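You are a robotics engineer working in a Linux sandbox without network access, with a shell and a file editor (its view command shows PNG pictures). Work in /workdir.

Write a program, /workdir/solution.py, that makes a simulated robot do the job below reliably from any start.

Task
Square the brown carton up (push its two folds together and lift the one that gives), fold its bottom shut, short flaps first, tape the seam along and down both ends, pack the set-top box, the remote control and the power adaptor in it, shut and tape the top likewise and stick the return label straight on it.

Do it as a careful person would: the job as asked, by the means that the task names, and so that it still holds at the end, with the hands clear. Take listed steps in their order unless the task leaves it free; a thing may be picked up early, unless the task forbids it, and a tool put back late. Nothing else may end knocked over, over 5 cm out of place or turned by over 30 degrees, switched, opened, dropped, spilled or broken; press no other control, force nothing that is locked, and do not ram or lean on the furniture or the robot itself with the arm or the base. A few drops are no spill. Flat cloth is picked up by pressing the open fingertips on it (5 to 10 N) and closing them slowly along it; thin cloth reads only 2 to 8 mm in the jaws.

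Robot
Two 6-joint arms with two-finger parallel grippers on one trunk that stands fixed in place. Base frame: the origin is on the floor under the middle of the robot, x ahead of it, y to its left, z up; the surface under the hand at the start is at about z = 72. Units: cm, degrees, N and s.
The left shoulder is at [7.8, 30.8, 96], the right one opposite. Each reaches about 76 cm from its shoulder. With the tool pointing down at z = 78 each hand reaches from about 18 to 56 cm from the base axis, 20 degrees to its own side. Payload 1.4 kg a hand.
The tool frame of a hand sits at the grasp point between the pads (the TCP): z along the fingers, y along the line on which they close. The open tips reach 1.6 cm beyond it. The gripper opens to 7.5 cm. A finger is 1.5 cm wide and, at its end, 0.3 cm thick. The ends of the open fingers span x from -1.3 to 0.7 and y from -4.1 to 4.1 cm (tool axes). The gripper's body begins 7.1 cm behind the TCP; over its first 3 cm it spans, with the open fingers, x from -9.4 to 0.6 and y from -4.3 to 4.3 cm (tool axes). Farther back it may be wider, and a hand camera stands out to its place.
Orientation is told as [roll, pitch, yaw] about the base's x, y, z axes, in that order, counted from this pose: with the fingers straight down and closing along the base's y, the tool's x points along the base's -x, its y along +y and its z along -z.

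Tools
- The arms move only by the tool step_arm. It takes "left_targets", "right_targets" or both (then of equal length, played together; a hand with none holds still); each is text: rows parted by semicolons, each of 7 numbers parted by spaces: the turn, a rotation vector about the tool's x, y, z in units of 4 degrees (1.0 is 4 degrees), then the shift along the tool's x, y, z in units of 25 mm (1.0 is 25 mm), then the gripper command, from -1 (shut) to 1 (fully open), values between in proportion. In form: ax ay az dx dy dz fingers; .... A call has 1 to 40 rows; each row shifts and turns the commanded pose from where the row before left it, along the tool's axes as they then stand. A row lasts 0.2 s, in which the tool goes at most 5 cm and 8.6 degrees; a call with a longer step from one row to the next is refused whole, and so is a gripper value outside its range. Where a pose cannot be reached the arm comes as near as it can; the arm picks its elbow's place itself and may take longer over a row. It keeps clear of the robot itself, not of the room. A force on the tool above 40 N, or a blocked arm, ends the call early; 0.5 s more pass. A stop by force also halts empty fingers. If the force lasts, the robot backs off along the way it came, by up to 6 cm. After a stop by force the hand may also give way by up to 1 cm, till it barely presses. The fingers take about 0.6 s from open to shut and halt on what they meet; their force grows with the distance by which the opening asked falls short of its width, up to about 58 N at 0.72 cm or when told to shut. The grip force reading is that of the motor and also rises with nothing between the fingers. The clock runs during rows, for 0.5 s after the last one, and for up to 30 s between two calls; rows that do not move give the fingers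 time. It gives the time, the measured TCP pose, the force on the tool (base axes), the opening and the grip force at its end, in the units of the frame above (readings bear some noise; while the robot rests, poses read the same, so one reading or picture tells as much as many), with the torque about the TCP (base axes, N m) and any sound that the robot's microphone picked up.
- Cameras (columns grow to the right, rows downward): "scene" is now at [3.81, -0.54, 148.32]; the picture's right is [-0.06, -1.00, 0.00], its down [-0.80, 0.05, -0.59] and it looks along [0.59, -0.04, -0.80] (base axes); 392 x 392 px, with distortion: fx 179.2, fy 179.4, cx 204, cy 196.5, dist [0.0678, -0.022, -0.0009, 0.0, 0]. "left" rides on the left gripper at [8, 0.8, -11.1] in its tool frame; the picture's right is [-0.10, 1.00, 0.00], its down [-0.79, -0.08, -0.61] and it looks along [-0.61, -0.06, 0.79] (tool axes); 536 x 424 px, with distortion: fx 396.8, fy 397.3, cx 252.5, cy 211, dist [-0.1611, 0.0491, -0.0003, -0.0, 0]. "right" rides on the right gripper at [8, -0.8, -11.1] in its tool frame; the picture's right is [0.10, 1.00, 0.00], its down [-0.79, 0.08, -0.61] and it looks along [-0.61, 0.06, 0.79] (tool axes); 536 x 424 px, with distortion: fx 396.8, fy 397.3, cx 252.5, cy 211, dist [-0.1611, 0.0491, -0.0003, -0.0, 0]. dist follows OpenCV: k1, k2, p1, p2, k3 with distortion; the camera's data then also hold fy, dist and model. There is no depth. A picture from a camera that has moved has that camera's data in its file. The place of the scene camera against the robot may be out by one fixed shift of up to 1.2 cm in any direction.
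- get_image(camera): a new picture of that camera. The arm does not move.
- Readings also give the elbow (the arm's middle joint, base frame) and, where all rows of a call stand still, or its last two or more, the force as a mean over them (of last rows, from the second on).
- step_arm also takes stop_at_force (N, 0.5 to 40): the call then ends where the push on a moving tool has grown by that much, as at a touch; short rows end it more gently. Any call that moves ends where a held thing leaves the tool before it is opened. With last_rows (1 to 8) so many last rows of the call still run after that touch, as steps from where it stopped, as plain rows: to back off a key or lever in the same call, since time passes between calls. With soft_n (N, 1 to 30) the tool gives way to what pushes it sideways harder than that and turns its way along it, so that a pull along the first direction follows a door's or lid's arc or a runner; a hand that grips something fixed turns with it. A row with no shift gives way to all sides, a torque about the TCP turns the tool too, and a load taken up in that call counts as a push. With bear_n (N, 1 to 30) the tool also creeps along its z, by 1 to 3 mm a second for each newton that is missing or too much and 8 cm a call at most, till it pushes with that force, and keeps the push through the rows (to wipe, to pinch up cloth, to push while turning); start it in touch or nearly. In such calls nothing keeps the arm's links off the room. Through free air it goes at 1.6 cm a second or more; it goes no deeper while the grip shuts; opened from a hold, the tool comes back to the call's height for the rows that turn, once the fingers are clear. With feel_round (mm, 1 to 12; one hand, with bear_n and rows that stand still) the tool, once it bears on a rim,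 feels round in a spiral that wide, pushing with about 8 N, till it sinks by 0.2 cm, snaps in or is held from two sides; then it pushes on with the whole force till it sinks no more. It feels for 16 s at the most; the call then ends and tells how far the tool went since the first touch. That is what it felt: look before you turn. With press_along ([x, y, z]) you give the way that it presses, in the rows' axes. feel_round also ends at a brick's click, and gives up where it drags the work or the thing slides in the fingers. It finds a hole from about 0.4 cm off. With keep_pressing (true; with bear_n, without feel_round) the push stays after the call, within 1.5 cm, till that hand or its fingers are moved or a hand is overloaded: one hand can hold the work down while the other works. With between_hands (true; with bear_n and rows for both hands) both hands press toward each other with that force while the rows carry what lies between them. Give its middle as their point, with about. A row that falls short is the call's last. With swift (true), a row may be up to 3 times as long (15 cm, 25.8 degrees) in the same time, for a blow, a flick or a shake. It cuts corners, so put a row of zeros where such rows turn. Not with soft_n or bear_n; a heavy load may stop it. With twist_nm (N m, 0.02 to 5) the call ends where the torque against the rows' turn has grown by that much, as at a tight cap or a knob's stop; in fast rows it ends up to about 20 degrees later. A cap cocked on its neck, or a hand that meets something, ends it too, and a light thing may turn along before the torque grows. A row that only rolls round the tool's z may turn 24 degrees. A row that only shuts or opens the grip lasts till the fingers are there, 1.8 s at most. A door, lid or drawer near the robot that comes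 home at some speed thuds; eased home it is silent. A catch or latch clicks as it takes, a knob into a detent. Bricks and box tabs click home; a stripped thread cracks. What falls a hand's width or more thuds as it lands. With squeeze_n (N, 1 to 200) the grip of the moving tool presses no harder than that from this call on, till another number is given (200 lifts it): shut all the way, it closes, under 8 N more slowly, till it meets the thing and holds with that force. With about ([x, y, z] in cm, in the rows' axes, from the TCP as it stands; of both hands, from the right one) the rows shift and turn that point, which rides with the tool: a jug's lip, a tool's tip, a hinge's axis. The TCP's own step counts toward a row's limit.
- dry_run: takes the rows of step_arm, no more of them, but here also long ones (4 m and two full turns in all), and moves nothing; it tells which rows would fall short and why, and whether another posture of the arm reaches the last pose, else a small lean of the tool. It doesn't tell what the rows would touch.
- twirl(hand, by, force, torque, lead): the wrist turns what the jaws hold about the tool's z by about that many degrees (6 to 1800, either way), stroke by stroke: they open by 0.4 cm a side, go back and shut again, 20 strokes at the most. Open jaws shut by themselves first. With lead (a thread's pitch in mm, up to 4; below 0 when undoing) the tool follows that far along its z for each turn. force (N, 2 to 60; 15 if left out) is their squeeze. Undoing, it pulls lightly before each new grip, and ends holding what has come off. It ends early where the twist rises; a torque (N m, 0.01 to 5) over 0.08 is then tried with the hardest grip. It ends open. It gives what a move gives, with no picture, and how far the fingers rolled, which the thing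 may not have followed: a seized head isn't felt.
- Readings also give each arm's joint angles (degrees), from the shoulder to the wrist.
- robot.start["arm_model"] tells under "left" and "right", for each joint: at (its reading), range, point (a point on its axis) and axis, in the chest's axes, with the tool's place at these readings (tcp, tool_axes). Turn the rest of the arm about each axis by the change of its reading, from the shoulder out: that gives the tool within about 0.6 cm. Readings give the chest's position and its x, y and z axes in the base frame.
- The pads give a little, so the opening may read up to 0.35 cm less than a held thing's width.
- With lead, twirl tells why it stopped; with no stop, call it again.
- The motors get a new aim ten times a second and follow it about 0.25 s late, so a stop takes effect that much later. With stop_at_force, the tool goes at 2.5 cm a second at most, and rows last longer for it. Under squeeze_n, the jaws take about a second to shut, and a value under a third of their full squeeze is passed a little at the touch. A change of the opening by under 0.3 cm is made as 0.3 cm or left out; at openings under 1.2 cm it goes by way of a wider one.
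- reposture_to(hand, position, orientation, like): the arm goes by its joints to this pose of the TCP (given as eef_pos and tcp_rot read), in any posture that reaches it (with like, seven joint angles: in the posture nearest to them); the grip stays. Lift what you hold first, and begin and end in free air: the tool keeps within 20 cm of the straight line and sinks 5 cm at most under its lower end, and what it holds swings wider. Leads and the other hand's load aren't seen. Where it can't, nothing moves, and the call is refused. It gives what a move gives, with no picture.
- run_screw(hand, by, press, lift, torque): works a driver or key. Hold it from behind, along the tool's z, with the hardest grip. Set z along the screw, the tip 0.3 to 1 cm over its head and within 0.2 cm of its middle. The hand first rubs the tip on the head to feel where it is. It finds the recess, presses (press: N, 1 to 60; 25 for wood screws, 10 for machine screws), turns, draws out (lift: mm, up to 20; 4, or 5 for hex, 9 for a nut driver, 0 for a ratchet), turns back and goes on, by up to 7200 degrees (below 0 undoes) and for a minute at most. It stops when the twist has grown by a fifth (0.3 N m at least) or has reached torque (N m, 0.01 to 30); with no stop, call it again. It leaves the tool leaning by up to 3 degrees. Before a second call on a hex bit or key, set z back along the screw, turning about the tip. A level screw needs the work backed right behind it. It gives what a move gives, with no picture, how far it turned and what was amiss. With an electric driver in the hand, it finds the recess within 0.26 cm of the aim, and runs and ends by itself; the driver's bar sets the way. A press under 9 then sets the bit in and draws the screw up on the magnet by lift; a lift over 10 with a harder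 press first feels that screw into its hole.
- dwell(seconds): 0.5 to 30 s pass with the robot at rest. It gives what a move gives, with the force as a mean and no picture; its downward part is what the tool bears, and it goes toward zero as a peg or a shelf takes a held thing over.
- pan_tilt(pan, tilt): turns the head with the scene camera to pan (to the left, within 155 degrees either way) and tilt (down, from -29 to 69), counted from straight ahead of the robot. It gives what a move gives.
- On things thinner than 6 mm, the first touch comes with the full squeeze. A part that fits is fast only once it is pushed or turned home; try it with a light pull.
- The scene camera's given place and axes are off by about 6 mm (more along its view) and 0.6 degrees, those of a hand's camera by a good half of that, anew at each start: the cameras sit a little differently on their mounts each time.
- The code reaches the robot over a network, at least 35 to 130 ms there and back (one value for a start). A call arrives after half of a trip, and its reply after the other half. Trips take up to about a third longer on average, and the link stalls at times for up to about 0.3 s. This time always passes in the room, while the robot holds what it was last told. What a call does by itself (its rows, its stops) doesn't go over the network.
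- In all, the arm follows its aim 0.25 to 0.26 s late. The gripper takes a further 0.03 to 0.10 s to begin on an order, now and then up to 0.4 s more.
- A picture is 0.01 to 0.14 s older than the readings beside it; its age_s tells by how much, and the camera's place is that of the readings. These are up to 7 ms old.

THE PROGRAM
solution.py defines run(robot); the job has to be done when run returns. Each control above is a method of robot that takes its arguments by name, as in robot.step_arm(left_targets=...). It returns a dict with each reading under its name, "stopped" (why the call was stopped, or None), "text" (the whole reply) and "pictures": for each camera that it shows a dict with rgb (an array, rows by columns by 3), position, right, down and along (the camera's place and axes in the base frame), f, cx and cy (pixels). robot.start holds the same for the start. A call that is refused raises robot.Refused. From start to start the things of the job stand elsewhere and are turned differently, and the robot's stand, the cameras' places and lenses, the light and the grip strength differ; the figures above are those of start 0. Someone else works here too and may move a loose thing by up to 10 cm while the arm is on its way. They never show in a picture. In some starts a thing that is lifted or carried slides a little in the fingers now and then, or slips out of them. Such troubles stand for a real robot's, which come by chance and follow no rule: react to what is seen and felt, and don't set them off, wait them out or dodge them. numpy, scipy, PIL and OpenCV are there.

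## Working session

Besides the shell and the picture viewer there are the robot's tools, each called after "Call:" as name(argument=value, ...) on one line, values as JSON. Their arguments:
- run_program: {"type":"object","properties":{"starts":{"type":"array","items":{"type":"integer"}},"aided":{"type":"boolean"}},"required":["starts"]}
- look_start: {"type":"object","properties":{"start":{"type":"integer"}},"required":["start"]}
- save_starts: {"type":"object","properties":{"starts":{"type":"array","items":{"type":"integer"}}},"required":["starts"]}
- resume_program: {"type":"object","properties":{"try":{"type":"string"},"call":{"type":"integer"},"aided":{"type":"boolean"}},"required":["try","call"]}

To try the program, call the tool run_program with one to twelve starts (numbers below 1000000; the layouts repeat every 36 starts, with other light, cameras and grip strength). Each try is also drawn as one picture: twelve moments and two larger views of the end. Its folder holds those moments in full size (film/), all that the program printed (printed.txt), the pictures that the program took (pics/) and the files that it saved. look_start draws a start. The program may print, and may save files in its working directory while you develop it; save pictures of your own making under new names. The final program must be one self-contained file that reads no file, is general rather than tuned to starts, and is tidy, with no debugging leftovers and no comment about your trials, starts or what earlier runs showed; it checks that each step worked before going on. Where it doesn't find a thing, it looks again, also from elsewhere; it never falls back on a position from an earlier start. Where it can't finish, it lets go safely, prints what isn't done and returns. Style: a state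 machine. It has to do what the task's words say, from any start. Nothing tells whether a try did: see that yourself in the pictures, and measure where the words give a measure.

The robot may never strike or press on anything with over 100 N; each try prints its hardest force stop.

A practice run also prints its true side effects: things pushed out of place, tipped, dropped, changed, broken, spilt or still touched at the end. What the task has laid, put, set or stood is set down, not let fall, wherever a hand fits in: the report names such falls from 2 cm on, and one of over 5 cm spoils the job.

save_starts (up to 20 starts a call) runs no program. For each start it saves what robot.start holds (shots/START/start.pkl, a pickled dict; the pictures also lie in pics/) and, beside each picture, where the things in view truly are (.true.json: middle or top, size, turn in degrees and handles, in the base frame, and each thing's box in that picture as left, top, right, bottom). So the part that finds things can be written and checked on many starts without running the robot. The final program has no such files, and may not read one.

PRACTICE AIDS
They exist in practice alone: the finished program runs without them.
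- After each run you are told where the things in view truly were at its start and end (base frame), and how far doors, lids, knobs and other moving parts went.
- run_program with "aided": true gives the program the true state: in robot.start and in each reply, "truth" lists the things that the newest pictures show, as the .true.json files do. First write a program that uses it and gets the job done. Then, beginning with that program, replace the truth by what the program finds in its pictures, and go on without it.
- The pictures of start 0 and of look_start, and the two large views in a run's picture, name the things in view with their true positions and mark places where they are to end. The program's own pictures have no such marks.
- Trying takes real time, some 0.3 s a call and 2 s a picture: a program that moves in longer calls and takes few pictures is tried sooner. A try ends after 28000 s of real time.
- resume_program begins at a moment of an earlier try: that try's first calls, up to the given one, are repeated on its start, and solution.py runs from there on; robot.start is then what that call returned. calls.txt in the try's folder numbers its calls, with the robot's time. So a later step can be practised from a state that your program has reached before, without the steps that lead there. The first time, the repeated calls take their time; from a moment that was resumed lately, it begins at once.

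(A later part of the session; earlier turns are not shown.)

```bash
cd /workdir; cat src/arms.py src/things.py
```

```text
# ---------------------------------------------------------------- moving the arms

STIFFNESS = vec(78, 78, 78, 10, 10, 10)
FRICTION_LAG = vec(0.25, 0.7, 0.5, 0.45, 0.45, 0.4)
SAFE_LOW, SAFE_HIGH = LIMITS[:, 0] + vec(1, 1, 16, 0.7, 3, 1), LIMITS[:, 1] - vec(1, 1, 1, 0.7, 3, 1)
WIDEST = 7.5


class Load:
    """What a hand holds, in its tool frame: outline, weight and centre of mass."""

    def __init__(self, balls=NOTHING, weight=0.0, middle=TIP):
        self.balls, self.weight, self.middle = balls, weight, middle


class Arms:
    """Moves the soft arms: makes up for the joints' offsets and friction, and bends the command for a wanted push."""

    def __init__(self, robot):
        self.robot, self.reply, self.heard = robot, robot.start, ""
        self.offset = {hand: np.zeros(6) for hand in SIDE}
        self.trim = {hand: np.zeros(6) for hand in SIDE}
        self.load = {hand: Load() for hand in SIDE}
        self.gap = {hand: min(WIDEST, self.opening(hand)) for hand in SIDE}
        self.sent, self.aim, self.lead, self.last_q = {}, {}, {}, {}
        for hand in SIDE:
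            self.resync(hand)

    def reading(self, hand):
        R = Rotation.from_euler("xyz", self.reply[hand + "_tcp_rot"], degrees=True).as_matrix() @ DOWN
        return vec(*self.reply[hand + "_eef_pos"]), R

    def angles(self, hand):
        return solve_arm(hand, *self.reading(hand))[0] + self.offset[hand]

    def now(self, hand):
        return Aim(*arm_pose(hand, self.angles(hand)), self.opening(hand), at=self.aim[hand].at if hand in self.aim else TIP)

    def opening(self, hand):
        return float(self.reply[hand + "_opening"])

    def balls(self, hand):
        return arm_balls(hand, self.now(hand), self.load[hand].balls)

    def resync(self, hand):
        """Takes up the measured pose as the one to go on from."""
        self.sent[hand], self.aim[hand] = self.reading(hand), self.now(hand).but(gap=self.gap[hand])
        self.last_q[hand], self.lead[hand] = self.angles(hand), np.zeros(6)

    def command(self, hand, aim):
        q = np.clip(solve_arm(hand, aim.p, aim.R)[0], SAFE_LOW - 3, SAFE_HIGH + 3)
        self.lead[hand] = np.clip(self.lead[hand] + 2.0 * (q - self.last_q[hand]), -FRICTION_LAG, FRICTION_LAG)
        self.last_q[hand] = q
        bend, load = 0.0, self.load[hand]
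        if aim.push.any() or load.weight:
            torque = np.cross(aim.R @ aim.at, aim.push) + np.cross(aim.R @ load.middle, load.weight * Z)
            wrench = 0.01 * np.r_[np.degrees(aim.push + load.weight * Z), torque]
            bend = np.degrees(jacobian(hand, q).T @ wrench / STIFFNESS)
        return arm_pose(hand, np.clip(q - self.offset[hand] + self.lead[hand] + self.trim[hand] + bend, SAFE_LOW, SAFE_HIGH))

    def play(self, steps, **options):
        """Runs equally long lists of aims; False if the robot stopped early."""
        rows = {hand: [] for hand in steps}
        for aims in zip(*steps.values()):
            goal = {hand: self.command(hand, aim) for hand, aim in zip(steps, aims)}
            parts = max(math.ceil(max(norm(p - self.sent[hand][0]) / 4.8, norm(rotvec(self.sent[hand][1].T @ R)) / 8.3, 0.1))
                        for hand, (p, R) in goal.items())
            for hand, aim in zip(steps, aims):
                (p0, R0), (p, R) = self.sent[hand], goal[hand]
                if aim.gap is not None:
                    self.gap[hand] = aim.gap
                spin = rotvec(R0.T @ R) / parts
                for k in range(parts):
                    shift = (R0 @ from_rotvec(spin * k)).T @ (p - p0) / parts
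                    rows[hand].append(" ".join("%.5f" % v for v in (*spin / 4, *shift / 2.5, 2 * self.gap[hand] / WIDEST - 1)))
                self.sent[hand], self.aim[hand] = (p, R), aim.but(gap=self.gap[hand])
        for first in range(0, len(next(iter(rows.values()))), 40):
            targets = {hand + "_targets": "; ".join(r[first:first + 40]) for hand, r in rows.items()}
            self.reply = self.robot.step_arm(**targets, **options)
            self.heard += "".join(line for line in self.reply["text"].splitlines() if "heard" in line)
            if self.reply["stopped"] or "out of reach" in self.reply["text"]:
                for hand in steps:
                    self.resync(hand)
                return False
        return True

    def move(self, ways, speed=3.0, spin=7.0, hold=0, **options):
        """Straight moves through one or more aims for each hand; speed and spin are those of one row."""
        ways = {hand: way if isinstance(way, list) else [way] for hand, way in ways.items()}
        steps, before = {hand: [] for hand in ways}, dict(self.aim)
        for aims in zip(*ways.values()):
            count = max(math.ceil(max(norm(aim.p - before[hand].p) / speed, norm(rotvec(before[hand].R.T @ aim.R)) / spin,
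                                      norm(aim.push - before[hand].push) / 3.0, 0.1)) for hand, aim in zip(ways, aims))
            for hand, aim in zip(ways, aims):
                steps[hand] += [before[hand].towards(aim, k / count) for k in range(1, count + 1)]
                before[hand] = aim
        return self.play({hand: s + s[-1:] * hold for hand, s in steps.items()}, **options)

    def swing_steps(self, hand, way, goal, speed=4.0):
        """The aims of a move by the joints, with a short halt at each corner."""
        steps, q0 = [], self.last_q[hand]
        for q1 in way:
            poses = [arm_pose(hand, q0 + (q1 - q0) * k / 8) for k in range(9)]
            count = math.ceil(8 / speed * max(max(norm(p1 - p0), norm(rotvec(R0.T @ R1)) / 1.9, 0.01)
                                              for (p0, R0), (p1, R1) in zip(poses, poses[1:])))
            steps += [Aim(*arm_pose(hand, q0 + (q1 - q0) * min(k / count, 1))) for k in range(1, count + 2)]
            q0 = q1
        return steps[:-1] + [goal]

    def settle(self, *hands, tolerance=0.2, tries=3):
        """Corrects what is left between the aims and the measured poses, in free air."""
        for _ in range(tries):
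            off = [hand for hand in hands if norm(self.now(hand).point - self.aim[hand].point) > tolerance]
            if not off:
                return
            for hand in off:
                error = np.clip(self.last_q[hand] - self.angles(hand), -3, 3)
                wanted = np.where(np.abs(error) > 0.12, np.sign(error) * FRICTION_LAG, self.lead[hand])
                turned = np.abs(wanted - self.lead[hand]) > FRICTION_LAG
                self.trim[hand] = np.clip(self.trim[hand] + np.where(turned, 0.6, 0.9) * error, -4, 4)
                self.lead[hand] = np.where(turned, 0.6 * wanted, self.lead[hand])
            self.play({hand: [self.aim[hand]] for hand in off})

    def grip(self, hand, gap, **options):
        return self.play({hand: [self.aim[hand].but(gap=gap)] * 4}, **options)

    def dwell(self, seconds):
        self.reply = self.robot.dwell(seconds=seconds)

    def travel(self, goals, blocks):
        """Swings the hands to their aims, round the blocks and round each other."""
        stands = {hand: self.balls(hand) for hand in SIDE}
        steps = {}
        for hand, goal in goals.items():
            held, other = self.load[hand].balls, stands[OTHER[hand]]
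            start = self.aim[hand].but(gap=self.opening(hand))
            way = find_way(hand, start, goal.but(gap=start.gap), lambda aim: room(hand, aim, blocks, held=held, other=other))
            steps[hand] = self.swing_steps(hand, way, goal)
            stands[hand] = arm_balls(hand, goal, held)
        longest = max(map(len, steps.values()))
        together = {hand: s + s[-1:] * (longest - len(s)) for hand, s in steps.items()}
        if len(steps) == 2 and all(apart(*(arm_balls(hand, together[hand][k], self.load[hand].balls) for hand in SIDE)) > 5
                                   for k in range(0, longest, 2)):
            arrived = self.play(together)
        else:
            arrived = all(self.play({hand: s}) for hand, s in steps.items())
        if not arrived:
            raise Trouble("an arm was stopped on its way")


# ---------------------------------------------------------------- the things of the job

def sheet(x0, x1, half_width, z0, z1):
    return [(x0, -half_width, z0), (x1, -half_width, z1), (x1, half_width, z1), (x0, half_width, z0)]


def neutral(view):
    """Grey, black and white, as against the green table and the brown card."""
    shade = 1 - ramp(view.light, 0.15, 0.55)
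    pinkness, warmth = view.pinkness + 0.06 * shade, view.warmth - 0.14 * shade
    return ramp(pinkness, 0.03, 0.075) * ramp(-warmth, -0.11, -0.06) * ramp(view.warmth, -0.22, -0.15)


def white_look(view, point):
    """Printed white near a point, lit or in shadow: neutral and about as bright as the brightest thing close by."""
    def square(size):
        return np.ones((2 * round(0.5 * size * view.focal[0] / norm(point - view.at)) + 1,) * 2)

    light = cv2.morphologyEx(view.light, cv2.MORPH_CLOSE, square(0.8))
    likeness = neutral(view) * ramp(light / (cv2.dilate(light, square(2.5)) + 0.01), 0.6, 0.8) * ramp(light, 0.55, 0.8)
    return Look(view, likeness, np.log(light + 0.1) + 3 * view.pinkness)


class Thing:
    """A thing on the table: where it stands, its outline and bulk in its own frame, and how it looks."""

    name, yaws, spread = "", range(0, 180, 6), (2.0, 2.0, 8.0)
    height, floor, footing = TABLE, TABLE, 6.0

    def __init__(self, at=(50, -15, 0), yaw=0.0):
        self.at, self.yaw, self.known = level(at), yaw, False

    @property
    def R(self):
        return turn(Z, self.yaw)

    def but(self, **changes):
        other = copy.copy(self)
        vars(other).update(changes)
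        return other

    def shifted(self, numbers):
        """A copy, changed by the numbers of a fit."""
        return self.but(at=self.at + level(numbers), yaw=self.yaw + numbers[2])

    def outline(self):
        return np.concatenate([block.faces() for block in self.bulk()])

    def faces(self):
        return self.at + self.outline() @ self.R.T

    def blocks(self):
        return [block.placed(self.at, self.R) for block in self.bulk()]

    def balls(self, step=3.0):
        return np.concatenate([block.balls(step) for block in self.blocks()])

    def towards(self, other, share):
        return self.but(at=self.at + share * (other.at - self.at), yaw=self.yaw + share * (other.yaw - self.yaw))

    def way_from(self, other):
        """How far its corners lie from those of another placing."""
        return float(np.linalg.norm(self.faces() - other.faces(), axis=-1).max())


class Card(Thing):
    name = "carton"

    def look(self, view):
        return Look(view, ramp(view.warmth, 0.12, 0.19) * ramp(view.redness, 0.075, 0.115), view.warm)


class FlatCarton(Card):
    """Its x runs from the fold that stays down to the fold that gives."""

    yaws, height, footing = range(-170, 10, 3), 73.3, 12.0

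    def outline(self):
        return np.array([sheet(-18.5, -3.5, 11.9, 72.75, 73.27), sheet(-3.5, 18.5, 12.4, 73.3, 73.3),
                         sheet(-18.5, 3.5, 12.4, 72.35, 72.35), sheet(3.5, 18.5, 11.9, 72.35, 72.85)])

    def bulk(self):
        return [Block.between((-18.5, -12.4, TABLE), (18.5, 12.4, 73.3))]


class Carton(Card):
    """The squared carton. Its x runs along the seams; each tumble takes it a quarter turn away from the robot.

    The flaps of the end that is up, or comes up next, are told in the order -x, +x, near, far: 0 is open, 90 shut."""

    LENGTH, WIDTH, DEPTH, SHORT_FLAP, LONG_FLAP = 22.1, 15.6, 9.6, 7.1, 7.6
    MIDDLES = (79.8, 84.45, 79.8, 77.15)
    OUTWARD = (-X, X, Y, -Y)

    def __init__(self, at, yaw):
        super().__init__(at, yaw)
        self.tumbles, self.skew, self.flaps, self.spread = 0, 0.0, np.zeros(4), (2.0, 2.0, 6.0, 12.0)

    yaws = property(lambda self: self.yaw + np.arange(-40, 41, 5.0))
    height = property(lambda self: self.MIDDLES[self.tumbles])
    footing = property(lambda self: (7.0, 10.0, 14.0, 9.5)[self.tumbles])
    centre = property(lambda self: level(self.at, self.height))
    rim = property(lambda self: self.centre + self.DEPTH / 2 * Z)
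    along = property(lambda self: heading(self.yaw))
    away = property(lambda self: heading(self.yaw - 90))

    def shifted(self, numbers):
        other = super().shifted(numbers)
        if len(numbers) > 3 and self.tumbles == 0:
            other.skew = self.skew + numbers[3]
        return other

    def outline(self):
        half, faces = vec(self.LENGTH, self.WIDTH, self.DEPTH) / 2, []
        for k, out in enumerate(self.OUTWARD):
            edge, side = half * out, half * np.cross(Z, out)
            faces.append([edge - side - half * Z, edge + side - half * Z, edge + side + half * Z, edge - side + half * Z])
            for up, angle in ((Z, self.flaps[k]), (-Z, 0 if self.tumbles < 2 else 90)):
                cos, sin, _ = heading(angle)
                hinge, flap = edge + half * up + 0.2 * sin * up, (self.SHORT_FLAP if k < 2 else self.LONG_FLAP) * (cos * up - sin * out)
                faces.append([hinge - side, hinge + side, hinge + side + flap, hinge - side + flap])
        faces = np.array(faces) @ turn(X, -90 * (1 - self.tumbles % 2)).T
        cos, sin, _ = heading(self.skew)
        return faces @ np.array([X, Y, (sin, 0, cos)]) + (self.height - half[1] * (1 - cos)) * Z

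    def bulk(self):
        corners = self.outline().reshape(-1, 3)
        return [Block.between(corners.min(0), corners.max(0))]

    def hinge(self, k):
        """The middle of a flap's hinge, the way out over its wall, and the flap's length."""
        out = self.R @ self.OUTWARD[k]
        return self.rim + out * (self.LENGTH if k < 2 else self.WIDTH) / 2, out, self.SHORT_FLAP if k < 2 else self.LONG_FLAP


class Item(Thing):
    """One of the things to pack: a box, known by its top face."""

    size, jut, weight, middle = vec(0, 0, 0), 0.0, 1.0, Z

    @property
    def height(self):
        return self.floor + self.size[2]

    def outline(self):
        length, width = self.size[:2] / 2
        return np.array([sheet(-length, length, width, self.height, self.height)])

    def bulk(self):
        return [Block((self.floor + self.size[2] / 2) * Z, self.size + 2 * self.jut * X)]

    def look(self, view):
        return Look(view, neutral(view), view.pinkness)

    @property
    def width(self):
        return self.size[1]

    def holds(self):
        """The TCP's places and the tool's frames, in the thing's own frame, at which it can be pinched."""
        for side, lean, flip in itertools.product((0, 8, -8), (0, 12, -12, 25, -25, 40, -40, 55, -55), (1, -1)):
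            R = axes(leaning(X, lean, Y, side), flip * X)
            depth = min(2.0, self.size[2] - 0.45 - abs(R[2, 0]) - 3 * abs(R[2, 1]))
            if depth > 0.8:
                yield (self.size[2] - depth) * Z + (0.8 * R[0, 2]) * X - R @ TIP, R


class SetTopBox(Item):
    name, size, weight = "set-top box", vec(11, 5.6, 2.8), 1.5

    def look(self, view):
        return Look(view, neutral(view) * ramp(-view.light, -1.05, -0.8), view.pinkness - 0.2 * view.light)


class Remote(Item):
    name, size, weight = "remote control", vec(13.5, 3.8, 2), 0.8


class Adaptor(Item):
    """Its prongs jut out of one end."""

    name, size, jut, weight = "power adaptor", vec(6.2, 4.2, 3), 1.7, 0.8

    def look(self, view):
        return white_look(view, level(self.at, self.height))


class Gun(Thing):
    """The tape gun on its side; its x runs from the handle to the roller."""

    name, yaws, height, spread = "tape gun", range(-90, 90, 4), 75.5, (2.0, 2.0, 5.0)
    BALLS = np.array([*[(a, -1.7, 0, 1.8) for a in range(-14, -1, 2)], (9, -2.5, 0, 3.2), (13.5, -4.5, 0, 2.7),
                      *[(*(vec(4.1, 1.1, z) + 4.2 * heading(a)), 1.1) for a in range(0, 360, 30) for z in (-1.8, 1.8)]])
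    MIDDLE, ROLLER, HANDLE = 74.9, vec(14.15, -5.1, 0), vec(-5, -1.7, -0.3)
    TAPING = axes(leaning(-X, 15), X)
    width, weight, middle = 2.2, 5.0, vec(1.5, 0.1, 2.9)

    def holds(self):
        """The hold for taping, then those for carrying."""
        for R in (self.TAPING, *(axes(leaning(-X, lean), -X) for lean in (0, 12, 24, 36))):
            yield self.HANDLE + (self.MIDDLE - TABLE) * Z, R

    def balls(self, step=None):
        return placed(self.BALLS, level(self.at, self.MIDDLE), self.R)

    def outline(self):
        hub = [np.array(sheet(-3.4, 3.4, 1.4, 77.4, 77.4)) @ turn(Z, a).T + (4.1, 1.1, 0) for a in range(0, 180, 45)]
        return np.r_[Block((-7.8, -1.85, self.MIDDLE), (12.8, 2.1, 2.6)).faces(), hub]

    def bulk(self):
        return [Block((-8.3, -1.7, self.MIDDLE), (14, 2.6, 3)), Block((4.1, 1.1, self.MIDDLE), (10.4, 10.4, 5.8)),
                Block((11.5, -3.2, self.MIDDLE), (8, 6.5, 5.8))]

    def look(self, view):
        return Look(view, ramp(-view.warmth, 0.15, 0.3), -view.warm)


class Feeder(Thing):
    """Stands for the label on the feeder; its x runs from the label's free end into the feeder."""

    name, yaws, height, spread = "label feeder", range(-90, 90, 4), 79.5, (2.0, 2.0, 5.0)

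    def outline(self):
        return np.array([sheet(-5, 5, 3, self.height, self.height)])

    def bulk(self):
        return [Block.between((-2.9, -6, TABLE), (9.2, 6, self.height))]

    def look(self, view):
        return white_look(view, level(self.at, self.height))


class Table:
    """The edges of the table and the leaflet that stands at its back."""

    def __init__(self, view):
        spots = plan_spots(TABLE)
        green = view.open & (np.abs(view.pinkness) < 0.05) & (np.abs(view.warmth) < 0.05) & (view.light > 0.55)
        top = spots[patches(plan(view, green, TABLE), 100)]
        self.front, self.right = np.percentile(top[:, :2], 0.1, axis=0)
        self.back, self.left = np.percentile(top[:, :2], 99.9, axis=0)
        paper = plan(view, neutral(view) * (view.light > 0.6) * view.open, TABLE)
        paper = spots[patches(paper * (self.inside(spots) > 0.5) * (spots[..., 0] > self.front + 38), 150)]
        foot = paper[paper[:, 0] < paper[:, 0].min() + 8]
        self.leaflet = Block.between((foot[:, 0].min() - 0.5, foot[:, 1].min() - 1, TABLE), (120, foot[:, 1].max() + 1, 104))

    def inside(self, points):
        """How far points lie within the edges."""
        x, y = points[..., 0], points[..., 1]
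        return np.min([x - self.front, self.back - x, self.left - y, y - self.right], 0)


def patches(image, area):
    """The patches of a plan that cover at least so many square centimetres."""
    mask = cv2.morphologyEx((image > 0.5).astype(np.uint8), cv2.MORPH_OPEN, np.ones((4, 4)))
    _, labels, stats, _ = cv2.connectedComponentsWithStats(mask)
    found = (labels > 0) & (stats[labels, cv2.CC_STAT_AREA] * PLAN_STEP ** 2 >= area)
    if not found.any():
        raise Trouble("the table is not in sight")
    return found


def fitted(thing, looks, reaches=(2.5, 1.5, 1.0, 0.7, 0.5)):
    """The thing, set onto its edges in the looks."""
    def model(numbers):
        faces = thing.shifted(numbers).faces()
        return [look.view.local(faces) for look in looks]

    return thing.shifted(fit_edges(looks, model, thing.spread, reaches, 0.15)[0])


def searched(thing, look, allowed):
    """The thing at the place on the table where it fits a look best."""
    for _ in range(2):
        turned = {yaw: (thing.at, thing.shifted((0, 0, yaw - thing.yaw)).faces()) for yaw in thing.yaws}
        at, yaw = search_plan(look, turned, thing.height, allowed)
        thing = thing.shifted((*(at - thing.at)[:2], yaw - thing.yaw))
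    return thing
```

```bash
cd /workdir; cat src/bench.py src/ways.py src/plans.py
```

```text
# ---------------------------------------------------------------- knowing where things are

class Moved(Trouble):
    """A thing is no longer where it was when the move was planned."""


class Bench:
    """What is known of the table and the things on it, and the ways to look at them and get to them."""

    def __init__(self, robot):
        self.arms = Arms(robot)
        self.eyes = Eyes(self.arms)
        self.table, self.carton, self.gun, self.feeder = None, FlatCarton(), Gun(), Feeder()
        self.items, self.held, self.reserved = [SetTopBox(), Remote(), Adaptor()], {}, []

    def things(self):
        """The things that stand on the table."""
        held = [thing for thing, _ in self.held.values()]
        return [thing for thing in (self.carton, self.gun, self.feeder, *self.items) if thing.floor == TABLE and thing not in held]

    def others(self, *but):
        return [self.table.leaflet] + [block for thing in self.things() if thing.known and thing not in but for block in thing.blocks()]

    def obstacles(self, *but):
        if self.table is None:
            return [Block.between((0, -200, 0), (200, 200, TABLE + 10))]
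        beside = Block.between((self.table.front + 5, -200, 0), (200, self.table.right - 8, TABLE + 14))
        return [TABLE_TOP, beside, *self.others(*but)]

    def rest(self, *hands):
        self.arms.travel({hand: rest_aim(hand) for hand in hands or SIDE}, self.obstacles())

    def views(self, *hands):
        return [self.eyes.view(camera) for camera in ("scene", *hands)]

    def cleared(self, view, thing):
        """A view without the other things that could hide a thing or be taken for it."""
        known = [other for other in self.things() if other.known and other is not thing]
        if isinstance(thing, Card):
            known = [other for other in known if other is self.gun or norm(other.at - view.at) < norm(thing.at - view.at)]
        blocks = [block for other in known if other is not self.carton for block in other.blocks()] + [self.table.leaflet] * (thing.name != "carton")
        view = view.without([block.balls(50) for block in blocks], 0.2)
        if self.carton in known and isinstance(self.carton, Carton):
            look = self.carton.look(view)
            view.open &= ~(look.cover(self.carton.faces()) & (cv2.morphologyEx(look.likeness, cv2.MORPH_CLOSE, np.ones((7, 7))) > 0.3))
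        return view

    def best_fit(self, guesses, views, within):
        """Of some guesses at a thing, the one that fits the views best within some distance of its place; and how well."""
        spots, found = plan_spots(TABLE), []
        for guess in guesses:
            allowed = (self.table.inside(spots) > -1) & (np.linalg.norm(spots - level(guess.at, TABLE), axis=-1) < within)
            looks = [guess.look(view) for view in views]
            starts = [guess] * guess.known + [searched(guess, look, allowed) for look in looks if look.agreement(guess.faces())[0] > 0.3 or look is looks[0]]
            for k, start in enumerate(starts):
                if all(start.way_from(before) > 2 for before in starts[:k]):
                    thing = fitted(start, looks)
                    seen, filled = np.array([look.agreement(thing.faces()) for look in looks]).T
                    found.append((sum(look.score(thing.faces()) for look in looks), seen @ filled / max(seen.sum(), 0.5), thing))
        return max(found, key=lambda entry: entry[0])[:0:-1]

    def spot(self, thing, views, guesses=None, within=14.0):
        """Brings what is known of a thing up to date, if the views show it."""
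        views = [self.cleared(view, thing) for view in views]
        found, quality = self.best_fit(guesses or [thing], views, within if thing.known else 200)
        if quality >= 0.5:
            thing.__class__, thing.__dict__ = type(found), dict(vars(found), known=True)
        return quality >= 0.5

    def locate(self, thing, views, guesses=None):
        """Finds a thing in the views, or else anywhere on the table with the arms out of the way, or else from close by."""
        if self.spot(thing, views, guesses):
            return
        self.rest()
        views = self.views()
        if self.spot(thing, views, guesses, 200):
            return
        for hand in SIDE:
            if hand not in self.held:
                target = level(thing.at, TABLE) if thing.known else vec(self.table.front + 25, self.table.left - 44 + 24 * SIDE[hand], TABLE)
                for aim in self.eyes.lookouts(hand, target, self.obstacles(), 2, (30, 48), (25, 80)):
                    self.arms.travel({hand: aim}, self.obstacles())
                    if self.spot(thing, [self.eyes.view(hand)], guesses, 200):
                        return
                self.rest(hand)
        raise Trouble(f"the {thing.name} is not to be seen")

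    def look_round(self, guesses=None):
        """Finds the carton, and any other thing that is seen to have left its place."""
        views = self.views()
        self.locate(self.carton, views, guesses)
        for thing in self.things()[1:]:
            seen, filled = thing.look(self.cleared(views[0], thing)).agreement(thing.faces())
            if seen > 0.6 and filled < 0.45:
                self.spot(thing, views)

    def come_to(self, thing, aims, touched=()):
        """Brings the hands to their aims near a thing and looks once more at it."""
        before = thing.but()
        self.arms.travel(aims, self.obstacles(*touched))
        self.arms.settle(*aims)
        if not self.spot(thing, self.views(*aims)):
            raise Trouble(f"the {thing.name} is not to be seen")
        if thing.way_from(before) > 3:
            raise Moved(f"the {thing.name} has been moved")


# ---------------------------------------------------------------- the ways of the hands round the carton

class Grasp:
    """A hand's hold on a thing: the TCP's place and the tool's frame, both in the thing's own frame."""

    def __init__(self, hand, point, R):
        self.hand, self.point, self.R = hand, point, R

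    def aim(self, thing, gap):
        return Aim(level(thing.at, thing.floor) + thing.R @ self.point, thing.R @ self.R, gap)

    def hover(self, thing, gap):
        return self.aim(thing, gap).but(7 * Z)

    def load(self, thing):
        aim = self.aim(thing, 0)
        return Load(placed(thing.balls(), -aim.R.T @ aim.p, aim.R.T), thing.weight, self.R.T @ (thing.middle - self.point))


def dragging_aim(thing, point, R, up=0.0, push=0.0):
    """A fingertip on the top of a thing, at a point of the thing's own frame."""
    return tip_at(level(thing.at, thing.height + 0.7 * abs(R[2, 0]) + up) + thing.R @ point, R, push=-push * Z)


def squaring_aim(hand, flat, pitch, slide, angle, push=0.0, raised=0.0):
    """A fingertip at one fold of the flat carton as the other fold rises by an angle and the whole slides along."""
    along = heading(flat.yaw)
    rise = 15 * heading(angle)
    chord = unit(vec(22, 0, 0) + rise)
    start = flat.at + TABLE * Z + (slide * np.interp(angle, (35, 50, 70, 90, 100), (0, 0.25, 0.58, 0.92, 1)) - 18.5) * along
    lift = np.interp(angle, (8, 35, 90, 112), (0, 1.0, 0.8, 0.3))
    if hand == "left":
        lean, tip = np.interp(angle, (50, 70, 90, 112), (30, 35, 45, 52)), start - 0.3 * along + (0.3 + lift) * Z
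        force = push * (chord[0] * along + chord[1] * (lift > 0) * Z)
    else:
        lean, tip = np.interp(angle, (114, 137), (20, 8)), start + (22.5 + rise[0]) * along + max(rise[1] + lift - 0.4, 0.1) * Z
        force = -push * (chord[0] * along + chord[1] * Z)
    R = turn(Z, flat.yaw + 90) @ turn(X, -lean) @ turn(Y, -pitch) @ DOWN
    return tip_at(tip + raised * Z, R, push=force)


def clamp_aim(hand, R, spot, half, push=0.0):
    """A fingertip on an end wall. A spot is the point between the tips and the carton's yaw; R is told for a yaw of 0."""
    out = SIDE[hand] * heading(spot[1])
    return tip_at(spot[0] + half * out, turn(Z, spot[1]) @ R, push=-push * out)


def sliding_spots(carton, goal):
    """The way of the fingertips that slides the carton to another place."""
    steps = [carton.towards(goal, share) for share in np.linspace(0, 1, 5)]
    return [(step.centre + (-1.5, 1.5, -1.5, 0.5)[carton.tumbles] * Z, step.yaw) for step in steps]


def tumble_spots(carton, goal):
    """The way of the fingertips that tips the carton over its far edge, to land at a given place."""
    to, yaw = goal.at, goal.yaw
    near, height, far, beyond = ((3.3, 4.5, 12.4, 7.8), (4.5, 11.0, 7.8, 12.4), (3.0, 4.5, 5.2, 7.8))[carton.tumbles]
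    along, away = heading(yaw), heading(yaw - 90)
    spots = [(level(carton.at, TABLE + height) - near * carton.away, carton.yaw)]
    first, last = level(carton.at, TABLE) + far * carton.away, level(to, TABLE) - beyond * away
    for angle in (20, 40, 55, 70, 80, 92):
        share = min(1, angle / 55)
        now = carton.yaw + share * (yaw - carton.yaw)
        lever = turn(heading(now), angle) @ (height * Z - (near + far) * heading(now - 90))
        spots.append((first + share * (last - first) + lever - 0.3 * (angle > 50) * Z, now))
    return spots


def flap_aim(carton, k, R, angle, off=0.0, push=0.0):
    """A fingertip on the outer face of a flap, near its free edge."""
    hinge, out, length = carton.hinge(k)
    cos, sin, _ = heading(angle)
    normal = cos * out + sin * Z
    thickness = 0.25 + 0.8 * abs(R[:, 0] @ normal) + 0.3 * abs(R[:, 1] @ normal)
    point = hinge + (length - 1.8) * (cos * Z - sin * out) + (off + thickness) * normal
    return tip_at(point - 1.3 * (k < 2) * carton.away, R, push=-push * normal)


SHORT_FLAPS, LONG_FLAPS = {"left": 1, "right": 0}, {"left": 3, "right": 2}
SHORT_FOLD = ((0, 0), (5, 2), (12, 4), (25, 5), (45, 5), (70, 5), (90, 5), (110, 5), (125, 5), (135, 5))
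LONG_FOLD = ((0, 0), (5, 3), (12, 5), (25, 6), (45, 6), (70, 6), (85, 7), (92, 7))


def flap_block(carton, k, angle, inward):
    """A flap, made thicker on its inner or its outer side."""
    hinge, out, length = carton.hinge(k)
    cos, sin, _ = heading(angle)
    R = np.column_stack([cos * out + sin * Z, np.cross(Z, out), cos * Z - sin * out])
    return Block(hinge + R @ (-1 if inward else 0.7, 0, length / 2), (2, carton.WIDTH if k < 2 else carton.LENGTH, length), R)


TAPE_START = ((-15, 0, -10, 0, 0), (-12.4, 0, -10, 4, 0), (-12.4, 4.8, -10, 4, 0), (-12, 6.3, -10, 1, 0), (-11, 6.6, -8, 0, 0),
              (-10.3, 6.3, -8, 0, 2), (-10, 6.3, -8, 0, 5), (1, 6.3, 0, 0, 6))
TAPE_END = ((7, 6.3, 10, 0, 6), (10.8, 6.3, 22, 0, 5), (11, 6.3, 30, 0, 0), (12.6, 5.6, 40, 0, 0), (12.4, 4.5, 45, -2, 0),
            (12.4, 4.3, 45, -4, 0), (12.4, 0, 47, -4, 0))
TAPE_CUT = ((12.4, 0, 42, -4, 0), (12.4, 0, 37, -4, 0), (12.6, 0, 37, 0, 0), (15, 0.5, 37, 0, 0), (15, 9, 30, 0, 0))


def roller_aim(carton, along, up, lean, forward=0.0, down=0.0):
    """The hand that has the gun's roller at a point from the carton's middle, the handle leant along the seam."""
    cos, sin, _ = heading(lean)
    gun = np.column_stack([-cos * Z - sin * carton.along, sin * Z - cos * carton.along, -carton.away])
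    grip, R = gun @ (Gun.HANDLE - Gun.ROLLER), gun @ Gun.TAPING
    return Aim(carton.centre + along * carton.along + up * Z + grip, R, 0.0, forward * carton.along - down * Z, -R.T @ grip)


def straddle_aim(carton, R, up, push=0.0):
    """Open fingers on both long flaps, by the end of the seam."""
    return tip_at(carton.rim + 8.5 * carton.along + up * Z, R, np.interp(up, (0.7, 3.7), (4.5, 5.5)), -push * Z)


def steady_aim(carton, R, up, push=0.0):
    """A fingertip on the far flap, out of the gun's way."""
    return tip_at(carton.rim + 6 * carton.along + 5.8 * carton.away + (0.4 + up) * Z, R, push=-push * Z)


def packed(item, carton, along, across, floor, flip):
    return item.but(at=carton.at + along * carton.along + across * carton.away, yaw=carton.yaw + flip, floor=floor)


def packing_way(grasp, place, carton, lean, gap=0.0):
    """The hand's way down the middle of the open carton and then aside to an item's place, leant off the far flap."""
    last = grasp.aim(place, gap)
    last = tip_at(last.tip + math.sin(math.radians(lean)) * place.width / 2 * Z, turn(carton.along, -lean) @ last.R, gap)
    across = (place.at - carton.at) @ carton.away
    top = carton.rim[2] + carton.LONG_FLAP + 1.5 - place.floor
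    middle = -(across - 0.2 * lean) * carton.away
    return [last.but(middle + top * Z), last.but(middle + 6 * Z), last.but(4 * Z), last]


def carton_walls(carton):
    """The four walls of the upright carton, each with its open flap."""
    blocks = []
    for k in range(4):
        hinge, out, length = carton.hinge(k)
        size = (0.3, carton.WIDTH if k < 2 else carton.LENGTH, length + carton.DEPTH)
        blocks.append(Block(hinge + (length - carton.DEPTH) / 2 * Z + 0.9 * (k > 1) * out, size, turn(Z, bearing(out))))
    return blocks


# ---------------------------------------------------------------- choosing places and postures

class Planner(Bench):
    """Chooses places for the things and postures for the hands; each plan ends with the room that it leaves."""

    def frames(self, options, trials, blocks, enough=1.2):
        """For each hand the first tool frame with enough room, else the best.

        trials(hand, R) lists the aims of a move, each with the blocks that the fingertips touch then."""
        chosen, stands, least = {}, itertools.repeat(None), np.inf
        for hand, frames in options.items():
            chosen[hand], spare = best_of(frames, lambda R: (room(hand, aim, blocks, touched, other=other)
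                                                             for (aim, touched), other in zip(trials(hand, R), stands)), enough)
            stands, least = [arm_balls(hand, aim) for aim, _ in trials(hand, chosen[hand])], min(least, spare)
        return chosen, least

    def space(self, thing, place):
        """How far a thing would stay from the others at a place."""
        return clearance(place.balls(), [STAND, *self.reserved, *self.others(thing)])

    def places(self, thing, xs, ys, yaws, cost, gap, real=None):
        """The free ones of some places for a thing, the cheapest first."""
        places = sorted((thing.but(at=vec(x, y, 0), yaw=yaw) for x in xs for y in ys for yaw in yaws), key=cost)
        return (place for place in places if self.table.inside(place.at) > place.footing and self.space(real or thing, place) >= gap)

    def plan_squaring(self, flat):
        """The hands' pitches and how far the carton is to slide."""
        blocks, plans = self.obstacles(self.carton)[1:], []

        def spares(hand, pitch, slide):
            away = 1.5 * SIDE[hand] * heading(flat.yaw)
            aims = [squaring_aim(hand, flat, pitch, slide, angle) for angle in (0, 112, 70, 137)[:3 if hand == "left" else 4]]
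            for aim in aims + [aims[0].but(-away), aims[1].but(Z - 2 * away * (hand == "left"))]:
                yield min(room(hand, aim, blocks), hand_balls(aim, 3)[:, 2].min() - TABLE + 0.5)

        for slide in (10, 7, 12):
            found = {hand: best_of((0, 10, 20, 30), lambda pitch: spares(hand, pitch, slide), 1.2) for hand in SIDE}
            plans.append(({hand: pitch for hand, (pitch, _) in found.items()}, slide, min(1.2, *(s for _, s in found.values()))))
        return max(plans, key=lambda plan: plan[2])

    def plan_drag(self, thing, goal, points):
        """points tells where each hand presses on the thing."""
        def trials(hand, R):
            for share, up in ((0, 0), (1, 0), (0.5, 0), (0, 5), (1, 5)):
                yield dragging_aim(thing.towards(goal, share), points[hand], R, up), [Block.between((0, -200, 0), (200, 200, thing.height))]

        options = {hand: postures(hand, thing.at, range(8, 76, 8), (0, 45, -45)) for hand in points}
        return self.frames(options, trials, self.obstacles(thing)[1:])

    def plan_clamp(self, spots):
        def trials(hand, R):
            for k, half, up in [(k, 11.6, 0) for k in (-1, 0, *range(1, len(spots) - 1))] + [(k, 14, up) for k in (0, -1) for up in (0, 6)]:
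                slab = Block(level(spots[k][0], TABLE + 12.5), (Carton.LENGTH, 40, 25), turn(Z, spots[k][1]))
                yield clamp_aim(hand, R, spots[k], half).but(up * Z), [slab]

        point, yaw = spots[0]
        options = {hand: [turn(Z, -yaw) @ R for R in postures(hand, point + 11 * SIDE[hand] * heading(yaw), range(24, 76, 8))
                          if SIDE[hand] * R[:, 2] @ heading(yaw) < -0.3] for hand in SIDE}
        return self.frames(options, trials, self.obstacles(self.carton))

    def plan_folding(self, carton, flaps):
        """flaps tells which hand folds which flap."""
        def trials(hand, R):
            k = flaps[hand]
            hinge, out, _ = carton.hinge(k)
            wall = Block(hinge - 6.2 * Z - out, (2, carton.WIDTH if k < 2 else carton.LENGTH, 10), turn(Z, bearing(out)))
            standing = [flap_block(carton, j, -8, False) for j in (2, 3) if k < 2]
            for angle in (125 if k < 2 else 92, 0, 45, 80):
                yield flap_aim(carton, k, R, angle), [flap_block(carton, k, angle, True), wall, *standing]
            yield flap_aim(carton, k, R, 0, 2.5).but(3 * Z), [flap_block(carton, k, 0, True), *standing]

        def frames(hand, k):
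            hinge, out, _ = carton.hinge(k)
            if k < 2:
                return [axes(leaning(out, lean, -carton.away, pitch), turn(Z, roll) @ -carton.away)
                        for lean in (22, 16, 28) for pitch in (12, 4, 20) for roll in (0, 15, -15)]
            return [R for R in postures(hand, hinge, range(20, 70, 7), (0, 30, -30, 60, -60, 90, -90)) if -0.85 < R[:, 2] @ out / -R[2, 2] < -0.3]

        return self.frames({hand: frames(hand, k) for hand, k in flaps.items()}, trials, self.obstacles(self.carton))

    def plan_taping(self, carton):
        """The left hand's frames while it straddles the seam and while it steadies the carton."""
        blocks, body = self.obstacles(self.carton, self.gun), [Block(carton.centre, (carton.LENGTH, carton.WIDTH, carton.DEPTH), carton.R)]
        gun = Grasp("right", *next(self.gun.holds())).load(self.gun).balls
        way = [roller_aim(carton, *row) for row in TAPE_START + TAPE_END + TAPE_CUT]
        gun_room = min(min(room("right", aim, blocks, held=gun), room("right", aim, body)) for aim in way)
        stands, half = [arm_balls("right", aim, gun) for aim in way], len(TAPE_START) - 1
        along = carton.along
        options = [axes(leaning(along, pitch, carton.away, side), along) for side in (0, 8, -8) for pitch in (42, 50, 58)]
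        straddle, first = best_of(options, lambda R: (room("left", straddle_aim(carton, R, up), blocks, body, other=stands[k])
                                                      for up, k in ((0.5, half), (7, 0), (4, half))), 1.0)
        steady, second = best_of(postures("left", carton.rim, range(36, 76, 8), (0, 30, -30, 60, -60, 90, -90)),
                                 lambda R: (room("left", steady_aim(carton, R, 0.3), blocks, body, other=stand)
                                            for stand in stands[:half - 1:-2]), 1.2)
        return straddle, steady, min(gun_room, first, second)

    def grasp_room(self, grasp, thing, place):
        """The room for a hand that takes a thing at a place, or leaves it there."""
        blocks, gap = self.obstacles(thing)[1:], min(WIDEST, thing.width + 3)
        spare = room(grasp.hand, grasp.aim(place, gap), blocks, [TABLE_TOP] * (thing is self.gun))
        return spare if spare < 0 else min(spare, room(grasp.hand, grasp.hover(place, gap), blocks))

    def plan_relay(self, thing, wanted, ideal):
        """A grasp that reaches a thing, and a place from which one of the wanted grasps can then take it."""
        firsts = [grasp for grasp in (Grasp(hand, *hold) for hold in thing.holds() for hand in SIDE) if self.grasp_room(grasp, thing, thing) > 0.3]
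        for gap, spare in ((4, 1.2), (2, 0.6), (1, 0.3)) * bool(firsts):
            for place in self.places(thing, np.arange(26, 58, 3), np.arange(-72, 12, 2), range(-180, 180, 15),
                                     lambda place: norm((place.at - ideal) * (0.5, 1, 0)) + abs(wrap(place.yaw - thing.yaw)) / 8, gap):
                if any(self.grasp_room(grasp, thing, place) > spare for grasp in wanted):
                    for grasp in firsts:
                        if self.grasp_room(grasp, thing, place) > spare / 2:
                            return grasp, place
        return None

    def plan_packing(self, item, grasp, carton):
        """The item's place in the carton and the hand's lean there. The adaptor goes on top of the set-top box."""
        floor = TABLE + 0.7 + SetTopBox.size[2] * isinstance(item, Adaptor)
        across, lean = (3.9, 9) if isinstance(item, Remote) else (-2.6, 0)
        under = self.items[0] if isinstance(item, Adaptor) and self.items[0].floor > TABLE else None
        middle = 0 if under is None else (under.at - carton.at) @ carton.along
        shifts = (0, 1, -1) if isinstance(item, Adaptor) else (0, 1, -1, 2, -2)
        places = [packed(item, carton, middle + along, across, floor, flip) for along in shifts for flip in (0, 180)]
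        blocks = self.obstacles(self.carton, item)[1:] + carton_walls(carton)
        place, spare = best_of(places, lambda place: (room(grasp.hand, aim, blocks) for aim in packing_way(grasp, place, carton, lean)[::-1]), 0.9)
        return place, lean, spare

    def packing_grasps(self, item, carton):
        """The grasps with which an item can be lowered into the carton."""
        grasps = [Grasp(hand, point, R) for point, R in item.holds() for hand in SIDE if R[2, 2] < -0.95]
        spares = [self.plan_packing(item, grasp, carton)[2] for grasp in grasps]
        return [grasp for grasp, spare in zip(grasps, spares) if spare > min(0.3, max(spares) - 0.3)], max(spares)

    def plan_station(self, carton, yaws, spare, spots):
        """A place near the middle of the work area where a step has room and to which the carton can be led."""
        def cost(place):
            return norm(place.at - (45, -15, 0)) + abs(place.yaw - yaws[0]) / 3

        def spares(place):
            yield spare(place)
            yield self.plan_clamp(spots(self.carton, place))[1]

        places = itertools.islice(self.places(carton, np.arange(39, 56, 2), np.arange(-35, -6, 2), yaws, cost, 1.5, self.carton), 60)
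        return best_of(places, spares, 0.7)
```

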